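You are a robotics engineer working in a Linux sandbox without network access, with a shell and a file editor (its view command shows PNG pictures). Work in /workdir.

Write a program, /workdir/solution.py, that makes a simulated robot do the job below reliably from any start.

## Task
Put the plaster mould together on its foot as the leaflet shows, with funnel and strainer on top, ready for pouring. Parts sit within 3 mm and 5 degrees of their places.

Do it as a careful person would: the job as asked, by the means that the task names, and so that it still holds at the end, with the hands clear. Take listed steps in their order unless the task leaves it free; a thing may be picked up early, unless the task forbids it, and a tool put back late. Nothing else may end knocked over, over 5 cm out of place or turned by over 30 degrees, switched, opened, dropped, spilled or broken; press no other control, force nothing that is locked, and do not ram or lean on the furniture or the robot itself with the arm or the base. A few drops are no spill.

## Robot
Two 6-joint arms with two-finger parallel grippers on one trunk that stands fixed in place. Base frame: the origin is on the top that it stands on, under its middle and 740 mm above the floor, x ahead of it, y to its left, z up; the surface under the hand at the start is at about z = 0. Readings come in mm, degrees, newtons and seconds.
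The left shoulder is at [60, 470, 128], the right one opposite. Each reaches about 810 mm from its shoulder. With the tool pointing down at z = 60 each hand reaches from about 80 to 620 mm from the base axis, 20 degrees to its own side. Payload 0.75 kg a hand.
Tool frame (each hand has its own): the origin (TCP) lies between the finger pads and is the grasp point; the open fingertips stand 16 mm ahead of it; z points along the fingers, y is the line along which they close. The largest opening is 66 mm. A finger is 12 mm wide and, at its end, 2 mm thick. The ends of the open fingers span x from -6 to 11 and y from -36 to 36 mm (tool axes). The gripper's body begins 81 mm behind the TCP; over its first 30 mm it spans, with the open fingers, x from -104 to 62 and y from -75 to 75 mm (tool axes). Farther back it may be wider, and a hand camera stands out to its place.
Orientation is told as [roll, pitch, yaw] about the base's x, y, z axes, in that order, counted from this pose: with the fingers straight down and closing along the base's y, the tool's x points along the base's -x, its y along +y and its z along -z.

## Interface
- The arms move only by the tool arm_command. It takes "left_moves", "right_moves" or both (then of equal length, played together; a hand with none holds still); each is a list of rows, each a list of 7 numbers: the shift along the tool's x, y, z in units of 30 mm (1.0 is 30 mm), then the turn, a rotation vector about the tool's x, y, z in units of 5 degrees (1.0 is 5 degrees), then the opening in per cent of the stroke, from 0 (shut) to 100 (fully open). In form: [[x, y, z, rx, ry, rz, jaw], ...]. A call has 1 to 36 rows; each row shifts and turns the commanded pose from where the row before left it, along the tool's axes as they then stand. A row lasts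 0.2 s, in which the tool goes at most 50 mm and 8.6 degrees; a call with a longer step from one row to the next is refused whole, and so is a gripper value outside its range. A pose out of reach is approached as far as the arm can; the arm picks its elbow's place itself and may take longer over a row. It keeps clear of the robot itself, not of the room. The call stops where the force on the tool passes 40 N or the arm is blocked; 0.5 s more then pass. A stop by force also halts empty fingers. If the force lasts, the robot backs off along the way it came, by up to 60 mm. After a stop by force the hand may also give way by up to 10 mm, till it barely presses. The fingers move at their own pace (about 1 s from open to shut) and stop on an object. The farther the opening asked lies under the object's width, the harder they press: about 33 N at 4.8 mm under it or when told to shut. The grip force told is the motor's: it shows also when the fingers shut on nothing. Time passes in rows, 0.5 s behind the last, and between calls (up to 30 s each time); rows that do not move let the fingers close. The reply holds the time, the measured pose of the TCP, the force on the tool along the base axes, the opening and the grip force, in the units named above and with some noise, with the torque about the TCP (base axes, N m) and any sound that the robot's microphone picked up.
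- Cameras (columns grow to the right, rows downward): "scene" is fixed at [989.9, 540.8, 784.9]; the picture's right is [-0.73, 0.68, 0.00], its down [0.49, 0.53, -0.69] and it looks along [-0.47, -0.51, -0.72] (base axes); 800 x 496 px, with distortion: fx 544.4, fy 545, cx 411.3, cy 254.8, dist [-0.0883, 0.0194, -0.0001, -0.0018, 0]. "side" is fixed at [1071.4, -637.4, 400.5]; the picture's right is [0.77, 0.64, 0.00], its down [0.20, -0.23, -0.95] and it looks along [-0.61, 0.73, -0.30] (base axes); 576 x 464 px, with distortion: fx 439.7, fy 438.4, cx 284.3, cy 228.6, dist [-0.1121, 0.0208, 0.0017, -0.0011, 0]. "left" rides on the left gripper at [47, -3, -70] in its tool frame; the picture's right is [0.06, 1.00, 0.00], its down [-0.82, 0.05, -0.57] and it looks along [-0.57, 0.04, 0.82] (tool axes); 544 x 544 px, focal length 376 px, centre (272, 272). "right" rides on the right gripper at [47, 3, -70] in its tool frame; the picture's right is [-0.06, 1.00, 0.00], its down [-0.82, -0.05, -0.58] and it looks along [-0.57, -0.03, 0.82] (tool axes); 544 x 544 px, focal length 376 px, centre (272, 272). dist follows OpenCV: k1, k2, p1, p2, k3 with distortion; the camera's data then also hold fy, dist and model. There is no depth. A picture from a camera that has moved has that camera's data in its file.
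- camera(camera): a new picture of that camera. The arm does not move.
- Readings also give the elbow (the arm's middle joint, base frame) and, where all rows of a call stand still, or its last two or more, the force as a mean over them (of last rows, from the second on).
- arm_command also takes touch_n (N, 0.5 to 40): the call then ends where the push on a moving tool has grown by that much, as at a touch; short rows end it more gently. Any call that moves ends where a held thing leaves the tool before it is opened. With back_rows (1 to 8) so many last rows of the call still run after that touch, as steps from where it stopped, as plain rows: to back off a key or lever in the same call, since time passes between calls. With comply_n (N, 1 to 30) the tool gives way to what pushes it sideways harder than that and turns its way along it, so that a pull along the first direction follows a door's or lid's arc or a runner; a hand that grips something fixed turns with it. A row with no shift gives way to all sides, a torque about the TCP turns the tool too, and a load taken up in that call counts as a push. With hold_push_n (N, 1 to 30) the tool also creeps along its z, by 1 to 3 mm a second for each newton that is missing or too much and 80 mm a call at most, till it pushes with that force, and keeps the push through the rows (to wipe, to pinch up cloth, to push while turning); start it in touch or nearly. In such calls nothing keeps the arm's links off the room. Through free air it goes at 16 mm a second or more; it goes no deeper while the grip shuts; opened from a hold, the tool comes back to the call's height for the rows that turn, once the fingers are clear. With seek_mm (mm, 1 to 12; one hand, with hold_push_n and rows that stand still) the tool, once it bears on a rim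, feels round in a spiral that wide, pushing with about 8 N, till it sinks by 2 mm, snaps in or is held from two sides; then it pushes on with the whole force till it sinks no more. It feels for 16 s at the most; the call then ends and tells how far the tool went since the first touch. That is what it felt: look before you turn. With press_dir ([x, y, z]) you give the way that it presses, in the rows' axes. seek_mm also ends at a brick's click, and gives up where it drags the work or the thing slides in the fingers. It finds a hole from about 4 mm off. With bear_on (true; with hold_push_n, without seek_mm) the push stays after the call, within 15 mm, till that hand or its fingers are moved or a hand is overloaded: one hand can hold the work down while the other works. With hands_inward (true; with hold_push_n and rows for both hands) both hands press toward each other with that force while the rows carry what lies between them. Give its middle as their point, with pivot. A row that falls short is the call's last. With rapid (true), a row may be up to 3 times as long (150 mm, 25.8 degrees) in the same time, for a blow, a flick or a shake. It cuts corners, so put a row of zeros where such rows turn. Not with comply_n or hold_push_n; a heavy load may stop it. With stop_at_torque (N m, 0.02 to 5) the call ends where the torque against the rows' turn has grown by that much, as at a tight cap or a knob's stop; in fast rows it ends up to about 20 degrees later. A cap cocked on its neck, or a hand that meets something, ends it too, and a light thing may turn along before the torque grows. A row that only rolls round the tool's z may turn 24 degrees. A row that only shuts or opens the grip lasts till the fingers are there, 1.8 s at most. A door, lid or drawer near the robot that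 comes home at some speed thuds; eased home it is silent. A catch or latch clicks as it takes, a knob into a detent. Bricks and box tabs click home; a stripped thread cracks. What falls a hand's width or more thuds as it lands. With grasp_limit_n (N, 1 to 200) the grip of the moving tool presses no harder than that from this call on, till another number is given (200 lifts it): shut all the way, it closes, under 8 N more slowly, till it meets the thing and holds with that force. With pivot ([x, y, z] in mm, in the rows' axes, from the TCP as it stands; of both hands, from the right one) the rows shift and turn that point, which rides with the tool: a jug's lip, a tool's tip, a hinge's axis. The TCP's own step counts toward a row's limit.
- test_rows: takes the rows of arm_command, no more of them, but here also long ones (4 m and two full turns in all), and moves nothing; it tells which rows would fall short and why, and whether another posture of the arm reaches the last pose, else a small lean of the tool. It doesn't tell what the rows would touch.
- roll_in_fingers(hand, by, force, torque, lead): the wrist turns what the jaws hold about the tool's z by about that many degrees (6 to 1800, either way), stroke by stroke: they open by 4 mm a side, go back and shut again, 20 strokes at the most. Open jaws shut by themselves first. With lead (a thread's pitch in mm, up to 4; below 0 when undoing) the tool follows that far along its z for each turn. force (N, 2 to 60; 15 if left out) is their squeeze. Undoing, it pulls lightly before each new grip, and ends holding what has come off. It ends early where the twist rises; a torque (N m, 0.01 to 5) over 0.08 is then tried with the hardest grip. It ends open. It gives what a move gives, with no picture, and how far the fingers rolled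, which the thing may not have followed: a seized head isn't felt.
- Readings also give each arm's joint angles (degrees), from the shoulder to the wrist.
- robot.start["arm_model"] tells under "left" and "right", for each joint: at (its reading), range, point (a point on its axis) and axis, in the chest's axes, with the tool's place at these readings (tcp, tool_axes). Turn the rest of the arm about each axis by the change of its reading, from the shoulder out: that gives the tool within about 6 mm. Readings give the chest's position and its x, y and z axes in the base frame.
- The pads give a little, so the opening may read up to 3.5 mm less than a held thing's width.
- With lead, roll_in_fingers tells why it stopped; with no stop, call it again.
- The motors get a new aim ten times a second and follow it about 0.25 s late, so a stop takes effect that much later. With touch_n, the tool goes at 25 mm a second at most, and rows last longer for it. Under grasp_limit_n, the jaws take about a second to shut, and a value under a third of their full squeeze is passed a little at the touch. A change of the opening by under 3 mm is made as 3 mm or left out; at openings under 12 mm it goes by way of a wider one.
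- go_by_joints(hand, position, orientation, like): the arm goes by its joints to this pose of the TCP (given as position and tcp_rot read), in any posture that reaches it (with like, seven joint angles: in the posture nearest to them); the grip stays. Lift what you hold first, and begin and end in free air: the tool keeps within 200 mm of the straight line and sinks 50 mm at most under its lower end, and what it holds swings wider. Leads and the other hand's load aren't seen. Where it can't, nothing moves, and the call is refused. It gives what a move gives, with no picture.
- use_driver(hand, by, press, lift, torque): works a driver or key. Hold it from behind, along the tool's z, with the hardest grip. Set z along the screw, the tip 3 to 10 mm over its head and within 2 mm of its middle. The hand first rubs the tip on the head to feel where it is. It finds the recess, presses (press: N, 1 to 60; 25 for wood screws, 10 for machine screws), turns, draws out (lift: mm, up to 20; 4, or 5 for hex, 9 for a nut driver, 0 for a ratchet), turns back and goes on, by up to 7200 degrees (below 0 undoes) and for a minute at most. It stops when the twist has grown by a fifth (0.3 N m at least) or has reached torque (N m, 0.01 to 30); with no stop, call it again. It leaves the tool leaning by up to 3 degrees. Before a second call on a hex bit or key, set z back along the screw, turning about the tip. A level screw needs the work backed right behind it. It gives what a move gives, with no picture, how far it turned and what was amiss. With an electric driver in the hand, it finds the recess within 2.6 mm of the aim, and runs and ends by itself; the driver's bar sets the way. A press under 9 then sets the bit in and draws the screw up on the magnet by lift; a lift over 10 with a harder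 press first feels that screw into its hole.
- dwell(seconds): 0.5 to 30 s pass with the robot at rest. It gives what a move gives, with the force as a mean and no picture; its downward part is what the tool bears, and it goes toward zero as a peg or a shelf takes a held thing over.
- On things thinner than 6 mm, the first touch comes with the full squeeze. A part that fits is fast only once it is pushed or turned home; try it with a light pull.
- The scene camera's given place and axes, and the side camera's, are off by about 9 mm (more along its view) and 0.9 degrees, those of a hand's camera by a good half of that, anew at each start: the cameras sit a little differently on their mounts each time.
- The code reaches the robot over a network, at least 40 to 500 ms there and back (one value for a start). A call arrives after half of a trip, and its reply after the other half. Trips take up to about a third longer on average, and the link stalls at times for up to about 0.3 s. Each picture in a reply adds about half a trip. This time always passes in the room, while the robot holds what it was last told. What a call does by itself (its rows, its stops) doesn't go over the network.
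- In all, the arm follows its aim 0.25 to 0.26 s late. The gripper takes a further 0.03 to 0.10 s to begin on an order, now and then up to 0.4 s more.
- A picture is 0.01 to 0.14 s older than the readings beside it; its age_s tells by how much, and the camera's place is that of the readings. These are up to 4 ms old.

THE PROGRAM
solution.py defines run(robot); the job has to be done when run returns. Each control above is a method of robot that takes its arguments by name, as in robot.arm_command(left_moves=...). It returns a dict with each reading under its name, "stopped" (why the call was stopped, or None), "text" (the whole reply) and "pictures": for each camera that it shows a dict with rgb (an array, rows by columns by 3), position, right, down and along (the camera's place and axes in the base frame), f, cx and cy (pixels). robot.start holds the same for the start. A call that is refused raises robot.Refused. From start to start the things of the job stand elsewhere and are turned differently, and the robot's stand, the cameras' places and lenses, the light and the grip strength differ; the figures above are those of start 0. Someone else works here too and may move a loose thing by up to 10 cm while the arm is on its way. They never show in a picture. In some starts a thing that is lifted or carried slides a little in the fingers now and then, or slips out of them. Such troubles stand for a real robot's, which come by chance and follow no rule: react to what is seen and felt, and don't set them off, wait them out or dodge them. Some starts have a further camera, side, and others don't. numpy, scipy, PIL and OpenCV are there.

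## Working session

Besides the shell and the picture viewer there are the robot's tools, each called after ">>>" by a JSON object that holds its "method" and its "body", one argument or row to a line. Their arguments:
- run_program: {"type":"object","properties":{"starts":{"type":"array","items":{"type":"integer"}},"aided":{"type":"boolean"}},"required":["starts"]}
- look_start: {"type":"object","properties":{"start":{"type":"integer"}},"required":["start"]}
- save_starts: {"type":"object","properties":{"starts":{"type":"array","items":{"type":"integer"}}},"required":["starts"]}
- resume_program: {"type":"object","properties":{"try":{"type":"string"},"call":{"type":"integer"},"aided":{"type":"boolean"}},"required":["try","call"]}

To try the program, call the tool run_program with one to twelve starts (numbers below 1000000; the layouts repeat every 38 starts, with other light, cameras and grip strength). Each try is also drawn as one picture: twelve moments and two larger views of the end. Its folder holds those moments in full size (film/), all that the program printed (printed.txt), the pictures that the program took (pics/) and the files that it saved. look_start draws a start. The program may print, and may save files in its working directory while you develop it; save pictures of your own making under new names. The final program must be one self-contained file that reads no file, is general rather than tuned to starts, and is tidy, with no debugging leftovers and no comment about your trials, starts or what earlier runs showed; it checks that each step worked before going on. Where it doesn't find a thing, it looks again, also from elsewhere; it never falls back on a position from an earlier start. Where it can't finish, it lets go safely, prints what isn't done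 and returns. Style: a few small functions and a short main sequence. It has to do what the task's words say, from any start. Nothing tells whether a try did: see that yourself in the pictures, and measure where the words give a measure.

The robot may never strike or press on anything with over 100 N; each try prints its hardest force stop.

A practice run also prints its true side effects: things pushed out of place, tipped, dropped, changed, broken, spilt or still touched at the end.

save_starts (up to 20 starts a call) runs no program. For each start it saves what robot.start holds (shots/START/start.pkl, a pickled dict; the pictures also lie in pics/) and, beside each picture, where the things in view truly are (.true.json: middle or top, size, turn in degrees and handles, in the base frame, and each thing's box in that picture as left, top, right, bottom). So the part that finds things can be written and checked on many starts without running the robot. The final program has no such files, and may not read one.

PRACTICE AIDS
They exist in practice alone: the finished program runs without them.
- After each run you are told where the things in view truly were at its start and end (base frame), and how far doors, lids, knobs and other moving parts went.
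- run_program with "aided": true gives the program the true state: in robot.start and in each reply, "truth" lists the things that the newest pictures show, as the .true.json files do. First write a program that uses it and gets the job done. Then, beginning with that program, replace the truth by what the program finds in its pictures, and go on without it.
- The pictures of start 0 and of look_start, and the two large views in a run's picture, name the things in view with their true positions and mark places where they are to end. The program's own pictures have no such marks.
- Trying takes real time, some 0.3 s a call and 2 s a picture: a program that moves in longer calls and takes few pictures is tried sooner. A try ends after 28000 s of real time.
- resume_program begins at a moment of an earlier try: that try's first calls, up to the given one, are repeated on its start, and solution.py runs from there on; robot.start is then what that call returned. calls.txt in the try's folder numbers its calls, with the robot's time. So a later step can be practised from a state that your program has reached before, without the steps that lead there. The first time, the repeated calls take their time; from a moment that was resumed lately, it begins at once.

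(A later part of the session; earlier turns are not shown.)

```bash
cd /workdir && cat src/50_room.py src/90_main.py
```

```text
# ---------------------------------------------------------------- keeping clear

HAND_BOXES = np.array([[(-104, -75, -135), (62, 75, -81)], [(30, -22, -95), (66, 22, -56)]], float)
HAND_CORNERS = np.array([np.where([k & 1, k & 2, k & 4], high, low) for low, high in HAND_BOXES for k in range(8)])


class Bench:
    """The two hands, the parts found so far, and those of them that are built into the mould."""

    def __init__(self, robot):
        self.robot, self.hands = robot, [Hand(robot, "left"), Hand(robot, "right")]
        self.hands[0].other, self.hands[1].other = self.hands[::-1]
        self.things, self.built = [], []
        self.spots, self.boards = set(), set()    # grid places of bare table and of boards
        self.middle, self.lost = 0.0, None        # the y of the foot; where a part went missing
        self.votes = -0.01 * norm(LEAFLET_GUESSES[:, :2, 3] - (290, 0), axis=1)
        self.checked = True                       # the mould has been inspected since its last change
        self.setbacks, self.searched = 0, False   # the troubles of this step; a search of it was in vain
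        self.chance = np.random.default_rng(0)

    @property
    def leaflet(self):
        return LEAFLET_GUESSES[self.votes.argmax()]

    @property
    def foot(self):
        return self.built[0]

    @property
    def loose(self):
        return [thing for thing in self.things if thing not in self.built + [hand.load for hand in self.hands]]

    def forget(self, thing):
        """Drops a part that is no longer where it was thought to be, unless a hand has it."""
        if thing in self.loose:
            self.things.remove(thing)
            self.lost = thing.pivot

    def whims(self, count):
        """Small random costs, which grow with the setbacks, so that what failed is done another way."""
        return self.chance.random(count) * min(1.5, 0.4 * self.setbacks)

    def obstacles(self, hand, skip=()):
        """Points to keep clear of, each followed by the room to leave round it: the leaflet, the
        parts and, if a hand is given, the other arm."""
        card = on_card(np.linspace(-1, 1, 15)[:, None] * (LEAFLET_HALF_WIDTH + 15), np.linspace(0, LEAFLET_HEIGHT, 10))
        groups = [roomy(apply(self.leaflet, card), 5)]
        groups += [roomy(apply(thing.pose, thing.shape.sparse), 0) for thing in self.things
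                   if thing not in skip and not (hand and thing is hand.load)]
        return np.vstack(groups + ([arm_points(hand.other, hand.other.pose)] if hand else []))


def roomy(points, room):
    return np.insert(np.array(points, float), 3, room, axis=1)


def arm_points(hand, pose):
    body = [(x, y, z) for x in np.linspace(-104, 62, 5) for y in np.linspace(-75, 75, 5) for z in (-81, -135)]
    body += [(x, y, z) for x in (-25, 25) for y in (-45, 45) for z in (-45, -190)] + [(55, 0, -56)]
    forearm = np.linspace(hand.links(hand.joints(pose))[0], apply(pose, (0, 0, -HAND_LENGTH)), 8)
    return np.vstack([roomy(apply(pose, body), 12), roomy(apply(pose, fingertips(hand.width)), 0), roomy(forearm, 60)])


def fingertips(opening):
    return np.array([(x, side * (opening / 2 + 2), 16) for x in (-1.4, 8.6) for side in (-1, 1)])


def box_gap(points, low, high):
    return np.maximum(low - points, points - high).max(-1)


def rod_gap(points, starts, ends):
    ways, offsets = (ends - starts)[:, None], points - starts[:, None]
    share = np.clip((offsets * ways).sum(-1) / (ways ** 2).sum(-1), 0, 1)
    return norm(offsets - share[..., None] * ways, axis=-1)


def clearance(hand, joints, opening, obstacles):
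    """For each posture, how far the arm, its gripper and its load stay from obstacles and boards."""
    elbows, poses = hand.links(joints)
    wrists, points = poses[:, :3, 3] - HAND_LENGTH * poses[:, :3, 2], obstacles[:, :3]
    local = (points - poses[:, None, :3, 3]) @ poses[:, :3, :3]
    x, back, out = local[..., 0], 16 - local[..., 2], abs(local[..., 1]) - np.reshape(opening, (-1, 1)) / 2
    gaps = [np.max([-back, back - 100, -out, out - 2 - 0.45 * back, -1.4 - 0.36 * back - x, x - 8.6 - 0.25 * back], 0),
            box_gap(local, (-45, -45, -230), (45, 45, -81)), rod_gap(points, elbows, wrists) - 45]
    gaps += [box_gap(local, *box) for box in HAND_BOXES]
    if hand.load:
        hull = hand.load.shape.hull
        gaps.append(box_gap(apply(hand.grasp, local), hull.min(0), hull.max(0)))
    lowest = np.minimum((poses[:, 2, :3] @ HAND_CORNERS.T).min(1) + poses[:, 2, 3], wrists[:, 2] - 45)
    return np.minimum((np.min(gaps, 0) - obstacles[:, 3]).min(1), lowest - BOARD_TOP + 4)


def joint_margin(joints):
    return np.minimum(joints - JOINT_RANGE[0], JOINT_RANGE[1] - joints).min(-1)


def way_clearance(hand, corners, obstacles):
    """How far a way through these postures stays from everything, with more room asked in its middle."""
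    counts = [int(abs(b - a).dot([1, 1, 0.8, 0.4, 0.4, 0.25]) / 3) + 2 for a, b in zip(corners, corners[1:])]
    joints = np.vstack([np.linspace(a, b, n) for a, b, n in zip(corners, corners[1:], counts)])
    gaps, poses = clearance(hand, joints, max(hand.width, 1), obstacles), hand.links(joints)[1]
    low = apply(inv(hand.grasp), hand.load.shape.sparse) if hand.load else fingertips(hand.width)
    gaps = np.minimum(gaps, (poses[:, 2, :3] @ low.T).min(1) + poses[:, 2, 3] - BOARD_TOP + 4)
    from_ends = [gaps[end] - 3 + 0.12 * norm(poses[:, :3, 3] - poses[end, :3, 3], axis=1) for end in (0, -1)]
    return (gaps - np.minimum(np.minimum(*from_ends), 16)).min()


def ways(start, end, chance):
    """Ways from one posture to another, the plain ones first: straight, lifted, or roundabout."""
    lifts = [rise * np.array([0, -1 - fold, 2 * fold, 0, -fold, 0]) for rise in (4, 8, 13, 19, 27) for fold in (0, 0.8)]
    yield [start, end]
    for up in lifts:
        yield from ([start, start + up, end + up, end], [start, start + up, end], [start, end + up, end])
    for k in range(120):
        up = lifts[k % len(lifts)]
        between = (start + end) / 2 + 1.5 * up + chance.normal(0, [18, 14, 14, 20, 20, 20])
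        yield [start, start + up, between, end + up, end]


def travel(bench, hand, *goals):
    """Takes the hand to the first of the goals that a clear way leads to. The other hand makes
    room if it is in the way."""
    other = hand.other
    for last_chance in (bool(other.load) or np.allclose(goals[0], home(hand)), True):
        obstacles = bench.obstacles(hand)
        for end in hand.joints(np.array(goals)):
            if clearance(hand, end[None], hand.width, arm_points(other, other.pose))[0] > (3 if last_chance else 10):
                for corners in ways(hand.posture, end, bench.chance):
                    if joint_margin(np.array(corners[1:])).min() > -5 and way_clearance(hand, corners, obstacles) >= 0:
                        return hand.swing(corners[1:])
        if last_chance:
            raise Trouble(f"no clear way for the {hand.side} arm")
        travel(bench, other, home(other))


def looking(hand, eye, target, roll=0, top=UP):
    """The tool pose with the camera at the eye and aimed at the target."""
    along = unit(np.subtract(target, eye))
    right = unit(np.cross(along, top))
    return make_pose(np.column_stack([right, np.cross(along, right), along]), eye) @ turn("z", roll) @ inv(hand.mount)


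def overhead(hand, x, y):
    """The pose nearest to a place from which the camera looks down on it."""
    for back in range(0, 200, 25):
        eye = np.array([x - back, y + back * np.sign(hand.shoulder[1] - y), 410])
        for roll in (0, 15, -15, 30, -30):
            pose = looking(hand, eye, (x + 30, y, 0), roll, top=(1, 0, 0))
            if joint_margin(hand.joints(pose)) > 3:
                return pose
    raise Trouble(f"the {hand.side} hand cannot look there")


def home(hand):
    return overhead(hand, 400, 0.8 * hand.shoulder[1])


def viewpoints(bench, hand, thing, tools):
    """The poses from which the hand's camera best sees a thing and the mould, while the other
    hand is at any of the tool poses."""
    centre = (thing.pivot + [*bench.foot.pivot[:2], thing.pivot[2] / 2]) / 2
    eyes = [apply(shift(*centre) @ turn("z", azimuth) @ turn("y", -rise), (distance, 0, 0))
            for azimuth in range(0, 360, 15) for rise, distance in ((22, 215), (35, 215), (48, 230), (30, 270))]
    poses = np.array([[looking(hand, eye, centre, roll) for roll in range(0, 360, 45)] for eye in eyes])
    joints = hand.joints(poses)
    obstacles = np.vstack([bench.obstacles(hand), roomy(apply(thing.pose, thing.shape.sparse), 25)]
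                          + [arm_points(hand.other, tool) for tool in tools])
    ease = np.minimum(joint_margin(joints), 15) - 0.03 * abs(joints - hand.posture)[..., 3:].sum(-1)
    reachable = joint_margin(joints) > 3
    reachable[reachable] = clearance(hand, joints[reachable], FULL_OPENING, obstacles) > 20
    ease[~reachable] = -np.inf
    view, options = copy.copy(hand.last_view), []
    for row in np.flatnonzero(reachable.any(1)):
        pose = poses[row, ease[row].argmax()]
        view.pose = pose @ hand.mount
        view.blockers = [Thing(Gripper(FULL_OPENING, 2), inv(hand.mount)),
                         Thing(Gripper(35, 3), inv(view.pose) @ tools[0])]
        seen = [len(visible_edges(view, t, [thing, *bench.built], every=4)) for t in (thing, bench.foot)]
        steepness = np.clip(unit(eyes[row] - thing.pivot)[2], 0.1, 0.62)
        merit = seen[0] * seen[1] ** 0.3 * steepness * (60 + ease[row].max()) / norm(eyes[row] - centre)
        options.append((merit / (1 + bench.whims(1)[0]), pose))
    if not options:
        raise Trouble(f"the {hand.side} hand has nowhere to look from")
    return [pose for _, pose in sorted(options, key=lambda option: -option[0])[:8]]


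# ---------------------------------------------------------------- the job

# A step's part sits at a height and turn on the foot, sinks by depth into its seat, and comes in by one of the entries.
Step = namedtuple("Step", "shape azimuth height depth entries")
SIDEWAYS = [[(48, 34 * side, 28), (14, 3 * side, 20), (0.8, 0, 18)] for side in (-1, 0, 1)]
STEPS = [Step(WALL, 120, 20, 6, SIDEWAYS),
         Step(WALL, 240, 20, 6, SIDEWAYS),
         Step(WALL, 0, 20, 6, SIDEWAYS),
         Step(HOOP, 90, 86, 16, [[(0, 0, 52), (0, 0, 32)]]),
         Step(COLLAR, 0, 103.4, 3.5, [[(0, 0, 34), (0, 0, 14)]]),
         Step(FUNNEL, 0, 113.6, 12, [[(0, 0, 46), (0, 0, 28)]]),
         Step(STRAINER, 90, 167, 7, [[(0, 0, 38), (0, 0, 19)]])]
MOST_TROUBLES = 30
TROUBLES = Trouble, ValueError, IndexError    # the last two: a fit or plan had nothing to work on


def steps_left(bench):
    return [step for step in STEPS if all(thing.step is not step for thing in bench.built)]


def places(bench, step):
    """The poses that the leaflet allows the part of a step."""
    return [bench.foot.pose @ shift(z=step.height) @ turn("z", step.azimuth + spin)
            for spin in range(0, 360, step.shape.spin or 15)]


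def place_of(bench, thing):
    return min(places(bench, thing.step), key=lambda place: norm(place - thing.pose)) if thing.step else thing.pose


def paths_to(bench, step):
    """The ways into the seat of a step. A wall follows the walls already there, with a little room."""
    turns = [miss(thing, place_of(bench, thing))[5] for thing in bench.built if thing.shape is step.shape]
    room = 0.4 if step.shape is WALL and len(turns) < 2 else 0
    give = turn("z", np.clip(sum(turns) / max(len(turns), 1), -2, 2)) @ shift(room)
    return [[place @ give @ shift(*offset) for offset in [*entry, (0, 0, 0)]]
            for place in places(bench, step) for entry in step.entries]


def first_route(bench, step, paths):
    """The part to use for a step, and its route."""
    held = [hand.load for hand in bench.hands if hand.load]
    if not held:
        survey(bench, step)
    spare = held or spares(bench, step)
    for thing in sorted(spare, key=lambda thing: norm(thing.pivot - apply(paths[0][-1], step.shape.middle))):
        route = plan(bench, thing, paths)
        if route.hand:
            return thing, route
    for thing in spare:
        bench.forget(thing)
    raise Trouble(f"no grip takes the {step.shape.name} to its place")


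def put_aside(bench, thing):
    """Stands a part on the table, from a hand or from the mould."""
    paths = paths_to(bench, next(step for step in steps_left(bench) if step.shape is thing.shape))
    while (route := plan(bench, thing, paths, ("table", "aside"))).hand:
        if route.hand.load is thing:
            return set_down(bench, route.hand, route.path)
        take(bench, route.hand, thing, route.grip)
    raise Trouble(f"the {thing.shape.name} cannot be put aside")


def install(bench, step):
    """Takes a part, changes grips as often as its route asks, and puts it into its seat."""
    paths = paths_to(bench, step)
    for thing in sorted(bench.loose, key=lambda thing: -thing.pivot[2]):
        if thing.shape is not step.shape and on_mould(bench, thing):
            put_aside(bench, thing)
    thing, route = first_route(bench, step, paths)
    for _ in range(10):
        hand, handing_over = route.hand, False
        if not hand:
            break
        if route.kind == "shove":
            shove(bench, thing, route)
            thing, route = first_route(bench, step, paths)
            continue
        if hand.load is not thing:
            take(bench, hand, thing, route.grip)
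        elif route.kind == "table":
            set_down(bench, hand, route.path)
        elif route.kind == "air":
            travel(bench, hand, route.path[-1] @ hand.grasp)
            check_hold(hand)
            handing_over = True
        else:
            return fit_in(bench, hand, route.path, step)
        route = plan(bench, thing, paths, handing_over=handing_over)
    raise Trouble(f"no grip takes the {step.shape.name} to its place")


def astray(bench, thing):
    """Whether a built part is seen to be out of its place. One that lies on top is held to a closer measure."""
    off = miss(thing, place_of(bench, thing))
    on_top = thing is bench.built[-1] and thing.shape not in (WALL, HOOP)
    play = min(1.9 + 0.3 * bench.setbacks, 2.8) if on_top else 3
    return thing.seen > 60 and (thing.score < 0.42 or norm(off[:2]) > play or abs(off[2]) > 2.2 or norm(off[3:]) > 4)


def misplaced(bench):
    """The built parts that are out of their places, by the last view from each hand."""
    wrong = bench.built[1:]
    for _ in range(2):
        measure(bench, wrong)
        wrong = [thing for thing in bench.built[1:] if astray(bench, thing)]
    return wrong


def loosen(bench, wrong):
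    """Counts the wrong parts as loose again, with all that is stacked on them. Walls stay as they
    are once the hoop holds them."""
    hooped = any(thing.shape is HOOP for thing in bench.built)
    lowest = min([thing.step.height for thing in wrong if thing.shape not in (WALL, HOOP)], default=np.inf)
    free = [thing for thing in bench.built[1:]
            if thing.step.height > lowest or thing in wrong and not (hooped and thing.shape is WALL)]
    for thing in free:
        bench.built.remove(thing)
        thing.step = None
        if not any(sight(bench, hand.last_view, thing, 20, 10) for hand in bench.hands):
            bench.forget(thing)
    return free


def inspect(bench):
    """Checks the mould, looking again from elsewhere in case of doubt. Gives the parts that are out
    of their places and cannot be got at."""
    wrong = []
    if not all(take_bearings(bench, hand, hand.view(), 8) for hand in bench.hands) or misplaced(bench):
        for hand in bench.hands:
            hand.opening = FULL_OPENING
            travel(bench, hand, *viewpoints(bench, hand, bench.built[-1], [hand.other.pose]))
            locate(bench, hand, 25)
        wrong = misplaced(bench)
    bench.checked = True
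    if loosen(bench, wrong):
        raise Trouble("not in place: " + ", ".join(thing.shape.name for thing in wrong))
    return wrong


def attempt(bench, action, *arguments):
    """Does something that the job can go on without."""
    try:
        action(bench, *arguments)
    except (*TROUBLES, bench.robot.Refused) as trouble:
        print("Trouble:", trouble)


def empty_hands(bench):
    for hand in bench.hands:
        if hand.load:
            put_aside(bench, hand.load)


def recover(bench, trouble):
    bench.setbacks += 1
    bench.searched |= isinstance(trouble, NotFound)
    for hand in bench.hands:
        attempt(bench, back_off, hand)
    if isinstance(trouble, MouldAstray):
        find_mould(bench)
    if bench.setbacks % 4 == 0:
        empty_hands(bench)


def assemble(bench):
    """Does the steps that are left. Gives the parts that are out of place and cannot be got at."""
    if not bench.built:
        find_foot(bench)
    while True:
        if bench.checked:
            install(bench, steps_left(bench)[0])
        wrong, bench.setbacks, bench.searched = inspect(bench), 0, False
        if not steps_left(bench):
            return wrong


def persevere(bench):
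    """Goes on with the assembly after each trouble, while there is hope. Gives what is not done."""
    last = None
    for _ in range(MOST_TROUBLES):
        try:
            if last:
                recover(bench, last)
            return [thing.shape.name for thing in assemble(bench)]
        except (*TROUBLES, bench.robot.Refused) as trouble:
            print("Trouble:", trouble)
            last = trouble
            if bench.searched and isinstance(trouble, NotFound):
                break
    return [step.shape.name for step in steps_left(bench)] or ["the last check"]


def withdraw(bench):
    """Puts down what is still held and takes both hands clear."""
    for hand in bench.hands:
        if hand.load:
            attempt(bench, back_off, hand)
    attempt(bench, empty_hands)
    for hand in 2 * bench.hands:
        attempt(bench, travel, hand, home(hand))


def run(robot):
    bench = Bench(robot)
    undone = persevere(bench)
    withdraw(bench)
    print("Not done: " + ", ".join(undone) if undone else "The mould is ready for pouring.")
```

```bash
cd /workdir && cat src/60_look.py src/70_skills.py
```

```text
# ---------------------------------------------------------------- looking

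PARTS = {FOOT: 1, WALL: 3, HOOP: 1, COLLAR: 1, FUNNEL: 1, STRAINER: 1}


class MouldAstray(Trouble):
    """The mould does not show where it should."""


class NotFound(Trouble):
    """A search of the whole table was in vain."""


def lacking(things):
    return [shape for shape, count in PARTS.items() if sum(thing.shape is shape for thing in things) < count]


def standing(thing):
    """Where a thing that stands on either end is bound to be: level, on the table or a board."""
    axis = thing.pose[:3, 2] * np.sign(thing.pose[2, 2])
    level = nudged(thing.pose, np.r_[0, 0, 0, np.degrees(np.cross(axis, UP))], thing.pivot)
    return shift(z=(0 if thing.shape is FOOT else 7) - apply(level, thing.shape.hull)[:, 2].min()) @ level


def level_by(hand, view, found):
    """Learns the hand's error from those of the things found that stand upright."""
    level = [thing for thing in found if thing.shape not in (HOOP, STRAINER) and abs(thing.pose[2, 2]) > 0.99]
    if level:
        for thing in found:
            height = 1 if thing.shape is FOOT else 4
            thing.doubt = doubt(30, 30, height, 0.3, 0.3, 8) if thing in level else loose(thing.shape, 30)
        priors = [view.pose] + [standing(thing) if thing in level else thing.pose for thing in found]
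        view.doubt_left = adjust([view], found, (3, 3, 2, 2), [view, *found], priors)
        hand.learn(view)


def survey_view(bench, hand):
    """Finds anew all loose parts that the hand has in plain view."""
    view = hand.view()
    placed = bench.built and view.shows(view.project(bench.foot.pivot), 60) and take_bearings(bench, hand, view, 45)
    mark_colours(view)
    if placed:
        bench.votes = 0.9 * bench.votes + leaflet_votes(view)
    mark_work_area(view, bench.leaflet)
    known = [thing for thing in bench.things if thing not in bench.loose]
    found = find_parts(view, [guess for shape in lacking(known) for guess in resting_things(shape)], known)
    if not placed:
        level_by(hand, view, found)
    bench.things = known + [old for old in bench.loose if not in_plain_view(view, old)
                            and all(norm(old.pivot - new.pivot) > 30 for new in found)]
    for thing in sorted(found, key=lambda thing: thing.score):
        if thing.shape not in lacking(bench.things):
            alike = [old for old in bench.loose if old.shape is thing.shape]
            bench.things.remove(min(alike, key=lambda old: norm(old.pivot - thing.pivot) + 1000 * (old in found)))
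        bench.things.append(thing)
    bench.spots |= bare_spots(view)
    bench.boards = board_spots(view, bench.boards)


def look_down(bench, hand, x, y):
    hand.opening = FULL_OPENING
    travel(bench, hand, *(overhead(hand, x + dx, y + dy) for dx, dy in ((0, 0), (-40, 0), (0, 50), (0, -50))))
    survey_view(bench, hand)


def find_foot(bench):
    """Finds the foot, by which both hands take their bearings from then on."""
    for x, y in [(x, y) for x in (400, 330, 480) for y in (-20, 60, -120, 160)]:
        hand = bench.hands[y < 0]
        look_down(bench, hand, x, y)
        bench.things = [thing for thing in bench.things if thing.shape is FOOT]
        if bench.things:
            bench.built = list(bench.things)
            bench.foot.pose, bench.middle = shift(*bench.foot.pose[:2, 3]), bench.foot.pose[1, 3]
            locate(bench, hand, 12)
            look_down(bench, hand.other, 400, bench.middle + 0.1 * hand.other.shoulder[1])
            return
    raise NotFound("the foot is not to be found")


def find_mould(bench):
    """Looks for the mould from above, in case it has been moved."""
    hand = min(bench.hands, key=lambda hand: (bool(hand.load), norm(hand.shoulder - bench.foot.pivot)))
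    x, y = bench.foot.pivot[:2]
    travel(bench, hand.other, home(hand.other))
    travel(bench, hand, *(overhead(hand, x - 70, y + share * hand.shoulder[1]) for share in (0.05, 0.15, 0.3)))
    view = hand.view()
    view.doubt = doubt(60, 60, 4, 0.3, 0.3, 0.3)
    if track(view, bench.built, view, 115, bench.things) < 0.4:
        raise MouldAstray("the mould is not to be found")
    for thing in bench.built:
        thing.pose = shift(*(view.expected - view.pose)[:2, 3]) @ thing.pose


def survey(bench, step):
    """Looks down from place after place, the nearest to a lost part first, while parts are missing.
    Only for the part of the step does it search the whole table, and once that has been in vain,
    also for one that has fallen onto something."""
    stations = [(400, bench.middle + y) for y in (290, -290, 420, -420, 150, -150)]
    if bench.lost is not None:
        stations[:0] = bench.lost[:2] + [(-50, 0), (30, 0), (-110, 0), (-30, 110), (-30, -110)]
    stations += [(x, y) for x in (330, 480) for y in (-500, -360, -220, -80, 80, 220, 360, 500)]
    for count, (x, y) in enumerate(stations):
        if not lacking(bench.things) or spares(bench, step) and count >= 4:
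            bench.lost = None
            return
        hand = bench.hands[int(y < 0)]
        look_down(bench, hand, x, y)
        if bench.searched and not spares(bench, step):
            view, seat = hand.last_view, places(bench, step)[0][:3, 3]
            bench.things += (find_leaning(view, step.shape, bench.leaflet, bench.things)
                             or find_perched(view, step.shape, seat, bench.things))[:1]
    raise NotFound(f"no {step.shape.name} is to be found")


def spares(bench, step):
    return [thing for thing in bench.loose if thing.shape is step.shape]


def sight(bench, view, thing, reach, lean=None):
    """Finds a thing anew in a view, up to reach mm from where it is thought to be."""
    before = thing.pose
    thing.doubt = loose(thing.shape, reach) if lean is None else doubt(reach, reach, reach, lean, lean, lean)
    if track(view, [thing], thing, reach, bench.things) < 0.45:
        thing.pose = before
        return False
    return True


def take_bearings(bench, hand, view, reach):
    """Places a view by the mould in it, and learns the hand's error from that. Tells whether it did."""
    if track(view, bench.built, view, reach, bench.things) < 0.35:
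        view.pose = view.expected
        return False
    hand.learn(view)
    return True


def locate(bench, hand, reach):
    """A view from the hand, placed by the mould in it."""
    view = hand.view()
    if not take_bearings(bench, hand, view, reach):
        raise MouldAstray("the mould is not where it was")
    return view


def see_hold(bench, hand, view, reach, lean=4):
    """Corrects how the load sits in the hand by a view of it. Tells whether it was seen."""
    seen = sight(bench, view, hand.load, reach, lean) or sight(bench, view, hand.load, 30, 10)
    hand.grasp = inv(hand.load.pose) @ hand.pose
    return seen


def measure(bench, unsettled):
    """Fits the mould's parts to the last view from each hand. All but the unsettled ones are known
    to lie level in their seats."""
    views = [hand.last_view for hand in bench.hands]
    parts = [thing for thing in bench.built[1:] if thing not in unsettled] + unsettled
    for thing in parts:
        thing.doubt = doubt(2, 2, 2, 2, 2, 2) if thing in unsettled else doubt(1.3, 1.3, 0.3, 0.2, 0.2, 1.5)
    priors = [view.pose for view in views] + [place_of(bench, thing) for thing in parts]
    adjust(views, [bench.foot, *parts], (9, 7, 5, 4, 3, 2, 2), views + parts, priors, others=bench.things)


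def watch(bench, hand, reach):
    """Lets the other hand see where the hand's load truly is. The strainer has much play in its
    seat, so both hands look at that."""
    if not see_hold(bench, hand, locate(bench, hand.other, 3), reach, 3):
        raise Trouble(f"the {hand.load.shape.name} is not seen in the hand")
    if hand.load.shape is STRAINER:
        view = hand.view()
        if track(view, [*bench.built, hand.load], view, 8) > 0.35:
            measure(bench, [hand.load])
            hand.grasp = inv(hand.load.pose) @ hand.pose


# ---------------------------------------------------------------- taking and placing

def holds(hand):
    return hand.width > 0.5 * hand.grip.width


def check_hold(hand):
    if not holds(hand):
        raise Trouble(f"the {hand.load.shape.name} is not in the fingers")


def close_in(bench, hand, thing, grip):
    """Brings the open fingers round a thing, under the hand's own camera."""
    hand.opening = FULL_OPENING
    travel(bench, hand, thing.pose @ grip.pose @ shift(z=-STAND_OFF))
    expected = thing.pivot
    for reach, stage in ((25, grip.lead_in), (8, grip.pose), (3, grip.pose), (3, grip.pose)):
        seen = sight(bench, hand.view(), thing, reach) and thing.score > 0.56 - 0.04 * bench.setbacks
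        if not seen or norm(thing.pivot - expected) > 22 + 4 * bench.setbacks:
            bench.forget(thing)
            raise Trouble(f"the {thing.shape.name} is not where it was")
        if np.isinf(grip_costs(hand, thing.shape, [[thing.pose]], [grip], surroundings(bench, thing, hand), 6)):
            raise Trouble(f"the {thing.shape.name} does not lie as it seemed")
        if norm((thing.pose @ grip.pose - hand.pose)[:3, 3]) < 2:
            break
        hand.opening = grip.opening if stage is grip.pose else FULL_OPENING
        hand.settle(thing.pose @ stage)


def take(bench, hand, thing, grip):
    """Grips a thing and lifts it, or takes it over from the other hand."""
    close_in(bench, hand, thing, grip)
    grasp = inv(thing.pose) @ hand.pose @ inv(grip.pose) @ grip.held
    hand.set_opening(0)
    hand.load, hand.grip, hand.grasp = thing, grip, grasp
    check_hold(hand)
    if hand.other.load is thing:
        let_go(hand.other)
    else:
        hand.slide(shift(z=LIFT if grip.held is grip.pose else 3 * LIFT) @ hand.pose)
    check_hold(hand)
    see_hold(bench, hand, hand.view(), *((5, 4) if grip.held is grip.pose else (15, 12)))


def let_go(hand):
    hand.set_opening(min(hand.width + 14, FULL_OPENING))
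    hand.load = None
    hand.slide(hand.pose @ shift(z=-STAND_OFF), pace=8)


def set_down(bench, hand, path):
    """Stands the load on the table, lowering it till the arm no longer follows."""
    travel(bench, hand, path[0] @ hand.grasp)
    check_hold(hand)
    see_hold(bench, hand, hand.view(), 8)
    hand.settle(shift(z=11) @ path[-1] @ hand.grasp, 2)
    for height in range(3, -22, -4):
        tool = shift(z=height) @ path[-1] @ hand.grasp
        hand.slide(tool, pace=3, free=False)
        if hand.pose[2, 3] > tool[2, 3] + 5:
            break
    let_go(hand)


def shove(bench, thing, route):
    """Pushes a lying wall along the table, with two fingertips at its side."""
    hand = route.hand
    close_in(bench, hand, thing, route.grip)
    hand.follow(hand.joints(route.path @ inv(route.path[0]) @ thing.pose @ route.grip.pose), free=False)
    hand.slide(hand.pose @ shift(z=-STAND_OFF))
    bench.forget(thing)


def miss(thing, goal):
    """How far a part is from the goal, in the goal's axes: mm at its middle, then degrees."""
    step = step_between(np.eye(4), inv(goal) @ thing.pose, thing.shape.middle)
    if not thing.shape.spin:
        step[3:] = np.degrees(np.cross(UP, (inv(goal) @ thing.pose)[:3, 2]))
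    return step


def steer(bench, hand, goal, within):
    """Brings the load to a pose in free air, under the other hand's camera."""
    for attempt in range(7):
        if joint_margin(hand.joints(goal @ hand.grasp)) < -6:
            break
        hand.settle(goal @ hand.grasp)
        check_hold(hand)
        watch(bench, hand, 6)
        if norm(miss(hand.load, goal) * [1, 1, 0.3, 0.7, 0.7, 0.6]) < within + 0.15 * attempt:
            return
    raise Trouble(f"the {hand.load.shape.name} cannot be brought over its seat")


def lower_in(bench, hand, seat, depth):
    """Lowers the load into its seat, which holds it once it is within depth of the bottom. Where it
    comes down off centre or is caught on the rim, it is raised a little and centred anew."""
    push, lead = 1.0, np.zeros(2)
    for attempt in range(6):
        hand.slide(seat @ shift(*lead, -push) @ hand.grasp, pace=3, free=False)
        check_hold(hand)
        watch(bench, hand, 6)
        off = miss(hand.load, seat)
        centred = norm(off[:2]) < 1.6 + 0.3 * attempt and norm(off[3:]) < 2.5 + 0.5 * attempt
        if centred and off[2] < (min(2.5, depth) if attempt < 3 else depth):
            return
        if centred and off[2] < max(depth, 5):
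            push = min(push + min(off[2], 4), 9)
        else:
            push, lead = min(push + 1, 4), np.clip(lead - 0.5 * off[:2], -1.5, 1.5)
            steer(bench, hand, shift(z=off[2] + 4) @ seat, 1.4)
    raise Trouble(f"the {hand.load.shape.name} does not go into its seat")


def fit_in(bench, hand, path, step):
    """Brings the load along the path into its seat while the other hand watches, and lets go."""
    thing, seat = hand.load, path[-1]
    tools = [pose @ hand.grasp for pose in (path[-2], path[0], seat)] + [seat @ hand.grasp @ shift(z=-STAND_OFF)]
    if norm(miss(thing, seat)[:2]) < 10 and norm(miss(thing, seat)[3:]) < 25:
        path = [thing.pose, *path[-2:]]
    else:
        travel(bench, hand, path[0] @ hand.grasp)
    hand.other.opening = FULL_OPENING
    travel(bench, hand.other, *viewpoints(bench, hand.other, Thing(thing.shape, path[-2]), tools))
    locate(bench, hand.other, 25)
    check_hold(hand)
    watch(bench, hand, 20)
    for pose in path[1:-1]:
        steer(bench, hand, pose, 1.4 if pose is path[-2] else 2.6)
    drop = drops(bench, [hand.grip], seat)[0]
    lower_in(bench, hand, shift(z=drop) @ seat, step.depth - drop)
    thing.step = step
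    bench.built.append(thing)
    bench.checked = False
    let_go(hand)
    thing.pose = shift(z=seat[2, 3] - thing.pose[2, 3]) @ thing.pose


def back_off(bench, hand):
    """Frees a hand from where trouble left it. A load is lifted, or forgotten if it is gone."""
    hand.set_opening(hand.opening)
    if hand.load and not holds(hand):
        thing, hand.load = hand.load, None
        bench.forget(thing)
    if hand.load:
        if hand.pose[2, 3] < 240:
            hand.slide(shift(z=LIFT) @ hand.pose, free=False)
        see_hold(bench, hand, hand.view(), 10)
    elif hand.opening < FULL_OPENING or clearance(hand, hand.posture[None], hand.width, bench.obstacles(hand))[0] < 12:
        let_go(hand)
        hand.opening = FULL_OPENING
```

```bash
cd /workdir && cat src/55_grips.py src/10_math.py
```

```text
# ---------------------------------------------------------------- choosing grips and routes

# A grip's poses are the tool's in the part's frame: on closing, once it holds, and on the way in.
Grip = namedtuple("Grip", "pose held width opening lead_in cost seats")
Route = namedtuple("Route", "cost hand grip path kind")
NO_ROUTE, cost_of = Route(np.inf, None, None, None, None), attrgetter("cost")
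STAND_OFF, LIFT = 45, 25
DETOUR_COST, SECOND_DETOUR_COST, DEAD_END_COST = 1.5, 6, 20


def pinches(frames, leans, depth, width, cost=0.0, seats=True):
    """Grips that come along the z of each frame, close along its y and lean about that. The
    fingertips go depth beyond the frame's origin."""
    poses = [(frame @ turn("y", lean) @ turn("z", flip) @ shift(-3.6, 0, depth - 16), lean)
             for frame in frames for lean in leans for flip in (0, 180)]
    return [Grip(pose, pose, width, min(width + 16, FULL_OPENING), pose @ shift(z=-26), cost + (lean / 30) ** 2, seats)
            for pose, lean in poses]


def across(azimuth, radius, z):
    """A frame that looks down on a part and closes along its radius."""
    return turn("z", azimuth) @ shift(radius, 0, z) @ turn("x", 180) @ turn("z", 90)


def astride(azimuth, radius, z):
    """A frame that looks down on a lug or handle and closes across it."""
    return turn("z", azimuth) @ shift(radius, 0, z) @ turn("y", 180)


def edge_grips(side, roll, depth):
    """Grips for a wall on its back: they come down steeply on one edge, and it rolls into line."""
    frame, cost = across(45 * side, 41.5, 37), roll / 20 + (6 - depth) / 3
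    grips = pinches([frame @ turn("y", 90 * side)], range(-60, 61, 12), depth, 19, cost, seats=False)
    steeper = nudged(np.eye(4), np.array([0, 0, 0, 0, 0, roll * side]), frame[:3, 3])
    return [grip._replace(pose=steeper @ grip.pose, lead_in=steeper @ grip.lead_in, opening=40) for grip in grips]


def scoop_grips(end, width, cost):
    """Grips for a wall on its face: one fingertip slides along the table and under one of its ends,
    which tips up into line."""
    tip = shift(11.4, 0, 45) @ end @ shift(z=30.5)
    grips = pinches([tip @ turn("y", 31) @ across(0, FULL_OPENING / 2, 0)], [0], 0, width, cost, seats=False)
    held = pinches([tip @ across(0, width / 2 + 5.5, 0)], [0], 0, width)
    return [grip._replace(held=level.pose, lead_in=shift(*apply(end, (3, 0, 18))) @ grip.pose, opening=FULL_OPENING)
            for grip, level in zip(grips, held)]


FLIP = turn("x", 180)
SCOOPS = scoop_grips(np.eye(4), 31, 5) + scoop_grips(FLIP, 33, 6)
GRIPS = {
    WALL: [grip for a in range(-14, 15, 7) for lean in range(-42, 43, 6)
           for grip in pinches([across(a, 30.6, 83)], [lean], 11.5 - (lean / 27) ** 2, 33, (a / 20) ** 2)]
    + [grip for side in (-1, 1) for roll, depth in ((0, 6), (15, 6), (28, 6), (33, 1))
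       for grip in edge_grips(side, roll, depth)] + SCOOPS,
    HOOP: pinches([astride(a, 63, 9) for a in (0, 180)], range(-9, 55, 9), 3, 13.5)
    + pinches([across(a, 49.2, 18) for a in (45, 90, 135, 225, 270, 315)], (-20, 0, 20), 9, 2.4, 2, seats=False),
    COLLAR: pinches([across(a, 0, 20) for a in range(0, 360, 15)], (0, 12, 24, 36, 48), 4, 58)
    + pinches([across(a, 0, 17) @ FLIP for a in range(0, 360, 15)], (0, 24, 48, 70, 90), 4, 58, seats=False),
    FUNNEL: pinches([across(a, 39, 60) for a in range(0, 360, 30)], range(-48, 49, 12), 6, 4)
    + pinches([across(a, 0, 9) @ FLIP for a in range(0, 360, 30)], (0, 20, 40, 60, 80), 4, 26.8, seats=False),
    STRAINER: pinches([astride(0, 58, 18)], range(-36, 55, 9), 3, 11.8)
    + pinches([across(a, 37.7, 14) for a in range(60, 301, 60)], (-20, 0, 20), 7, 11, 2, seats=False)
    + pinches([astride(0, 82, 17) @ FLIP], range(-45, 46, 15), 2, 11.8, seats=False),
}


def grip_costs(hand, shape, paths, grips, obstacles, slack=0):
    """What it costs to bring a shape along each of the paths by each of the grips; inf where the
    hand cannot follow a path, or has no room at its end. A hand that has made its grip is allowed
    more slack."""
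    slack += 4 * bool(hand.load)
    grasps, openings = np.array([grip.pose for grip in grips]), np.array([grip.opening for grip in grips])
    poses, *before = np.swapaxes(paths, 0, 1)[::-1, :, None]
    tools = poses @ grasps
    joints = hand.joints(np.array([tools, tools @ shift(z=-STAND_OFF), *(pose @ grasps for pose in before)]))
    margin = joint_margin(joints).min(0)
    floors = (poses[..., 2, :3] @ shape.hull.T).min(-1) + poses[..., 2, 3]
    tips = tools[..., 2, :] @ (3.6, 0, 16, 1) - 5 * abs(tools[..., 2, 0]) - (openings / 2 + 2) * abs(tools[..., 2, 1])
    costs = np.where((margin > -slack) & (tips > floors - 1 - slack / 2), np.maximum(0, 1 - margin / 12), np.inf)
    rows, columns = np.nonzero(np.isfinite(costs))
    bare = copy.copy(hand)
    bare.load = None
    for first in range(0, len(rows), 100):
        row, column = rows[first:first + 100], columns[first:first + 100]
        gap = np.minimum(*(clearance(bare, stage[row, column], openings[column], obstacles) for stage in joints[:2]))
        costs[row, column] += np.where(gap > 4 - slack, np.maximum(0, 1 - gap / 20), np.inf)
    return costs


def cheapest(hand, shape, paths, grips, costs, obstacles):
    """For each path, the cheapest of the grips with their costs that also serves for it, and that cost."""
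    usable = np.flatnonzero(np.isfinite(costs))
    if not len(usable):
        return [None] * len(paths), np.full(len(paths), np.inf)
    held = [grips[k]._replace(pose=grips[k].held) for k in usable]
    totals = grip_costs(hand, shape, paths, held, obstacles) + costs[usable]
    return [grips[k] for k in usable[totals.argmin(1)]], totals.min(1)


def from_above(pose):
    return [shift(z=LIFT) @ pose, pose]


def stages(bench, thing, kind):
    """The poses in which a thing may change grips, the nearest to the mould first: level or upright
    in the air, at rest on the bare table, or put aside in any way."""
    shape = thing.shape
    if kind == "air":
        places = [(x, bench.middle + y, z) for x in (400, 470) for y in (-170, -90, 0, 90, 170) for z in (160, 230)]
        turns = [turn("z", yaw) @ turn("y", 90) @ turn("z", spin)
                 for yaw in (-110, -70, 70, 110) for spin in (0, 90, 180, 270)]
        turns += [turn("z", yaw) for yaw in range(0, 360, 30)]
    else:
        places = sorted(bench.spots)
        rests = [thing.pose, np.eye(4), *shape.rests] if kind == "aside" else shape.rests[:1]
        turns = [turn("z", yaw) @ shape.grounded(rest) for rest in rests for yaw in range(0, 360, 15 * len(rests))]
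    others, chosen = bench.obstacles(None, [thing])[:, :3], []
    room = norm(apply(turns[0], shape.hull)[:, :2], axis=1).max() + 16
    for place in sorted(places, key=lambda place: norm(place - bench.foot.pivot) + 0.3 * norm(place - thing.pivot)):
        gap = norm((others - place)[:, :2], axis=1)[others[:, 2] > place[2] - 70].min(initial=999)
        if gap > room and all(norm(np.subtract(place, old)) > 35 for old in chosen):
            chosen.append(place)
    return [shift(*place) @ pose for place in chosen[:20] for pose in turns]


def onward(route, shape, finishes, obstacles):
    """What it costs to take a shape on from the end of a route. finishes tells, for each hand, what
    each grip costs from there."""
    if route.kind == "air":
        taker, giver = route.hand.other, arm_points(route.hand, route.path[-1] @ route.grip.held)
        return cheapest(taker, shape, [route.path], GRIPS[shape], finishes[taker], np.vstack([obstacles, giver]))[1][0]
    return min(DEAD_END_COST, *(cheapest(hand, shape, [route.path], GRIPS[shape], costs, obstacles)[1][0]
                                for hand, costs in finishes.items()))


def detour(bench, thing, kind, starts, finishes):
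    """The cheapest route to a change of grips. starts holds each hand's grips and what they cost so far."""
    paths, obstacles = [from_above(pose) for pose in stages(bench, thing, kind)], bench.obstacles(None, [thing])
    extra = DETOUR_COST + np.linspace(0, 0.7, len(paths)) + bench.whims(len(paths))
    best, routes = NO_ROUTE, []
    for hand, grips, costs in starts if paths else ():
        chosen, totals = cheapest(hand, thing.shape, paths, grips, costs, obstacles)
        routes += [Route(cost, hand, grip, path, kind) for cost, grip, path in zip(totals + extra, chosen, paths)]
    for route in sorted(routes, key=cost_of):
        if route.cost + min(DEAD_END_COST, *(costs.min() for costs in finishes.values())) < best.cost:
            total = route.cost + onward(route, thing.shape, finishes, obstacles)
            best = min(best, route._replace(cost=total), key=cost_of)
    return best


def awkwardness(bench, poses, obstacles):
    """How ill each of the poses suits a wall that lies on its face and is to be scooped up."""
    scoops = np.min([grip_costs(hand, WALL, poses[:, None], SCOOPS, obstacles) for hand in bench.hands], (0, 2))
    wrists, middles = (poses @ (0, 0, 250, 1))[:, :3], (poses @ (*WALL.middle, 1))[:, None, :2]
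    stretch = np.min([norm(wrists - hand.shoulder, axis=1) for hand in bench.hands], 0)
    crowding = np.maximum(0, 66 - norm(obstacles[:, :2] - middles, axis=2).min(1))
    astray = norm(np.array(sorted(bench.spots))[:, :2] - middles, axis=2).min(1)
    return np.minimum(scoops, 3) + np.maximum(0, stretch - 560) / 60 + (crowding / 20) ** 2 + astray / 60


def shoves(bench, thing, way):
    """The routes that push a lying wall from one way, along an arc, to where it is easier to grip."""
    frame, obstacles = shift(17, 0, 43) @ turn("x", way), surroundings(bench, thing, bench.hands[0])
    grips = pinches([frame @ shift(y=63) @ turn("y", -90) @ turn("z", 90)], range(-45, 16, 15), 0, 28)
    arcs = [(radius, length) for radius in (-400, -130, -70, 70, 130, 400) for length in (45, 70, 95, 120)]
    paths = np.array([[nudged(thing.pose, np.r_[0, 0, 0, 0, 0, -np.degrees(share * length / radius)],
                              apply(thing.pose @ frame, (0, 0, radius))) for share in eased(30)]
                      for radius, length in arcs])
    effort = sum(awkwardness(bench, paths[:, stage], obstacles) for stage in (16, 20, 24))
    effort += np.array(arcs)[:, 1] / 60 + bench.whims(len(arcs))
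    for hand in bench.hands:
        rolls = hand.joints(paths[:, [0, -1], None] @ np.array([grip.pose for grip in grips]))[..., 5]
        before = grip_costs(hand, WALL, [from_above(thing.pose)], grips, obstacles) + [grip.cost for grip in grips]
        costs = before + grip_costs(hand, WALL, paths, grips, obstacles) + effort[:, None]
        costs[abs(rolls[:, 1] - rolls[:, 0]) > 180] = np.inf
        path, grip = np.unravel_index(costs.argmin(), costs.shape)
        yield Route(costs.min(), hand, grips[grip], paths[path], "shove")


def on_mould(bench, thing):
    return thing in bench.loose and norm((thing.pivot - bench.foot.pivot)[:2]) < 50


def surroundings(bench, thing, hand):
    """What to keep clear of in gripping a thing, its neighbours in more detail. A wall that lies on
    the table is gripped so low that the boards count too."""
    skip = [thing, *bench.built] if on_mould(bench, thing) else [thing]
    groups = [bench.obstacles(hand if hand.other.load else None, skip)]
    groups += [roomy(apply(other.pose, other.shape.dense), 0) for other in bench.things
               if other not in skip and norm(other.pivot - thing.pivot) < 140]
    floor = apply(thing.pose, thing.shape.hull)[:, 2].min()
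    if thing.shape is WALL and tilt_of(thing.pose) > 45 and floor < BOARD_TOP / 2:
        groups += [(x, y, floor + BOARD_TOP, 0) for x, y, _ in bench.boards if norm(thing.pivot[:2] - (x, y)) < 160]
    return np.vstack(groups)


def drops(bench, grips, seat):
    """For each grip, how far over the seat a part has to be let go for the fingers to stay clear of
    the mould; inf if that is too far."""
    skin = np.vstack([apply(inv(seat) @ place_of(bench, thing), thing.shape.skin) for thing in bench.built[-2:]])

    def clear(grip, drop):
        return not Gripper(grip.width, 0).contains(apply(inv(shift(z=drop - 1) @ grip.held), skin)).any()

    return np.array([next((drop for drop in (0, 1.5, 3) if grip.seats and clear(grip, drop)), np.inf)
                     for grip in grips])


def plan(bench, thing, paths, kinds=("seat", "table", "air"), handing_over=False):
    """The cheapest route for a thing: by one of the paths into its seat, or to a change of grips."""
    shape, grips, beside = thing.shape, GRIPS[thing.shape], bench.obstacles(None, [thing, *bench.built])
    own = np.array([grip.cost for grip in grips]) + bench.whims(len(grips))
    holders, routes = [hand for hand in bench.hands if hand.load is thing], [NO_ROUTE]
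    misfit = drops(bench, grips, paths[0][-1]) / 2
    if holders and not handing_over:
        starts = [(hand, [hand.grip._replace(held=hand.grasp)], np.zeros(1)) for hand in holders]
        misfit_now = drops(bench, [holders[0].grip], paths[0][-1]) / 2
    else:
        misfit_now, lift = misfit, [from_above(thing.pose)]
        starts = [(hand, grips, own + grip_costs(hand, shape, lift, grips, surroundings(bench, thing, hand))[0])
                  for hand in bench.hands if not hand.load]
    for kind in kinds:
        if kind == "seat":
            for hand, choice, costs in starts:
                chosen, totals = cheapest(hand, shape, paths, choice, costs + misfit_now, beside)
                routes.append(Route(totals.min(), hand, chosen[totals.argmin()], paths[totals.argmin()], kind))
        else:
            most = SECOND_DETOUR_COST if kind == "air" else np.inf
            finishes = {hand: own + misfit + grip_costs(hand, shape, paths, grips, beside).min(0, initial=most)
                        for hand in bench.hands}
            routes.append(detour(bench, thing, kind, starts, finishes))
        best = min(routes, key=cost_of)
        if best.cost < (3 + bench.setbacks / 2 if kind == "seat" and not holders else DEAD_END_COST):
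            break
    if not best.hand and not holders and shape is WALL and thing.pose[2, 0] > 0.9 and bench.spots:
        routes += [route for way in range(0, 360, 90) for route in shoves(bench, thing, way)]
    return min(routes, key=cost_of)


"""Puts the plaster vase mould together on its foot, in the order of its leaflet.

Parts are found by fitting their edges to pictures. One hand carries a part while the
other hand's camera watches and steers it into place. Units: mm, degrees, newtons.
"""
import copy
from collections import namedtuple
from operator import attrgetter

import cv2
import numpy as np
from scipy.linalg import block_diag
from scipy.spatial.transform import Rotation

# ---------------------------------------------------------------- poses

UP = np.array([0.0, 0.0, 1.0])
inv = np.linalg.inv
norm = np.linalg.norm


def shift(x=0.0, y=0.0, z=0.0):
    pose = np.eye(4)
    pose[:3, 3] = x, y, z
    return pose


def turn(axis, degrees):
    i, j = {"x": (1, 2), "y": (2, 0), "z": (0, 1)}[axis]
    pose = np.eye(4)
    pose[i, i] = pose[j, j] = np.cos(np.radians(degrees))
    pose[j, i] = np.sin(np.radians(degrees))
    pose[i, j] = -pose[j, i]
    return pose


def make_pose(axes, position):
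    pose = shift(*position)
    pose[:3, :3] = axes
    return pose


def rotation(vector):
    return cv2.Rodrigues(np.radians(np.asarray(vector, float)))[0]


def rotation_vector(axes):
    return Rotation.from_matrix(axes[:3, :3]).as_rotvec(degrees=True)


def apply(pose, points):
    return np.asarray(points, float) @ pose[:3, :3].T + pose[:3, 3]


def nudged(pose, step, pivot):
    """The pose shifted by step[:3] and turned about the pivot by the rotation vector step[3:]."""
    axes = rotation(step[3:])
    return make_pose(axes @ pose[:3, :3], axes @ (pose[:3, 3] - pivot) + pivot + step[:3])


def step_between(start, end, pivot):
    """The step with which nudged() turns start into end."""
    motion = end @ inv(start)
    return np.r_[apply(motion, pivot) - pivot, rotation_vector(motion)]


def doubt(*deviations):
    """The covariance of independent errors of these sizes."""
    return np.diag(np.square(deviations, dtype=float))


def unit(vector):
    return vector / (norm(vector, axis=-1, keepdims=True) + 1e-12)


def bearing(vector):
    return np.degrees(np.arctan2(vector[1], vector[0]))


def wrap(degrees, period=360):
    return (degrees + period / 2) % period - period / 2


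def tilt_of(pose):
    return np.degrees(np.arccos(np.clip(pose[2, 2], -1, 1)))
```

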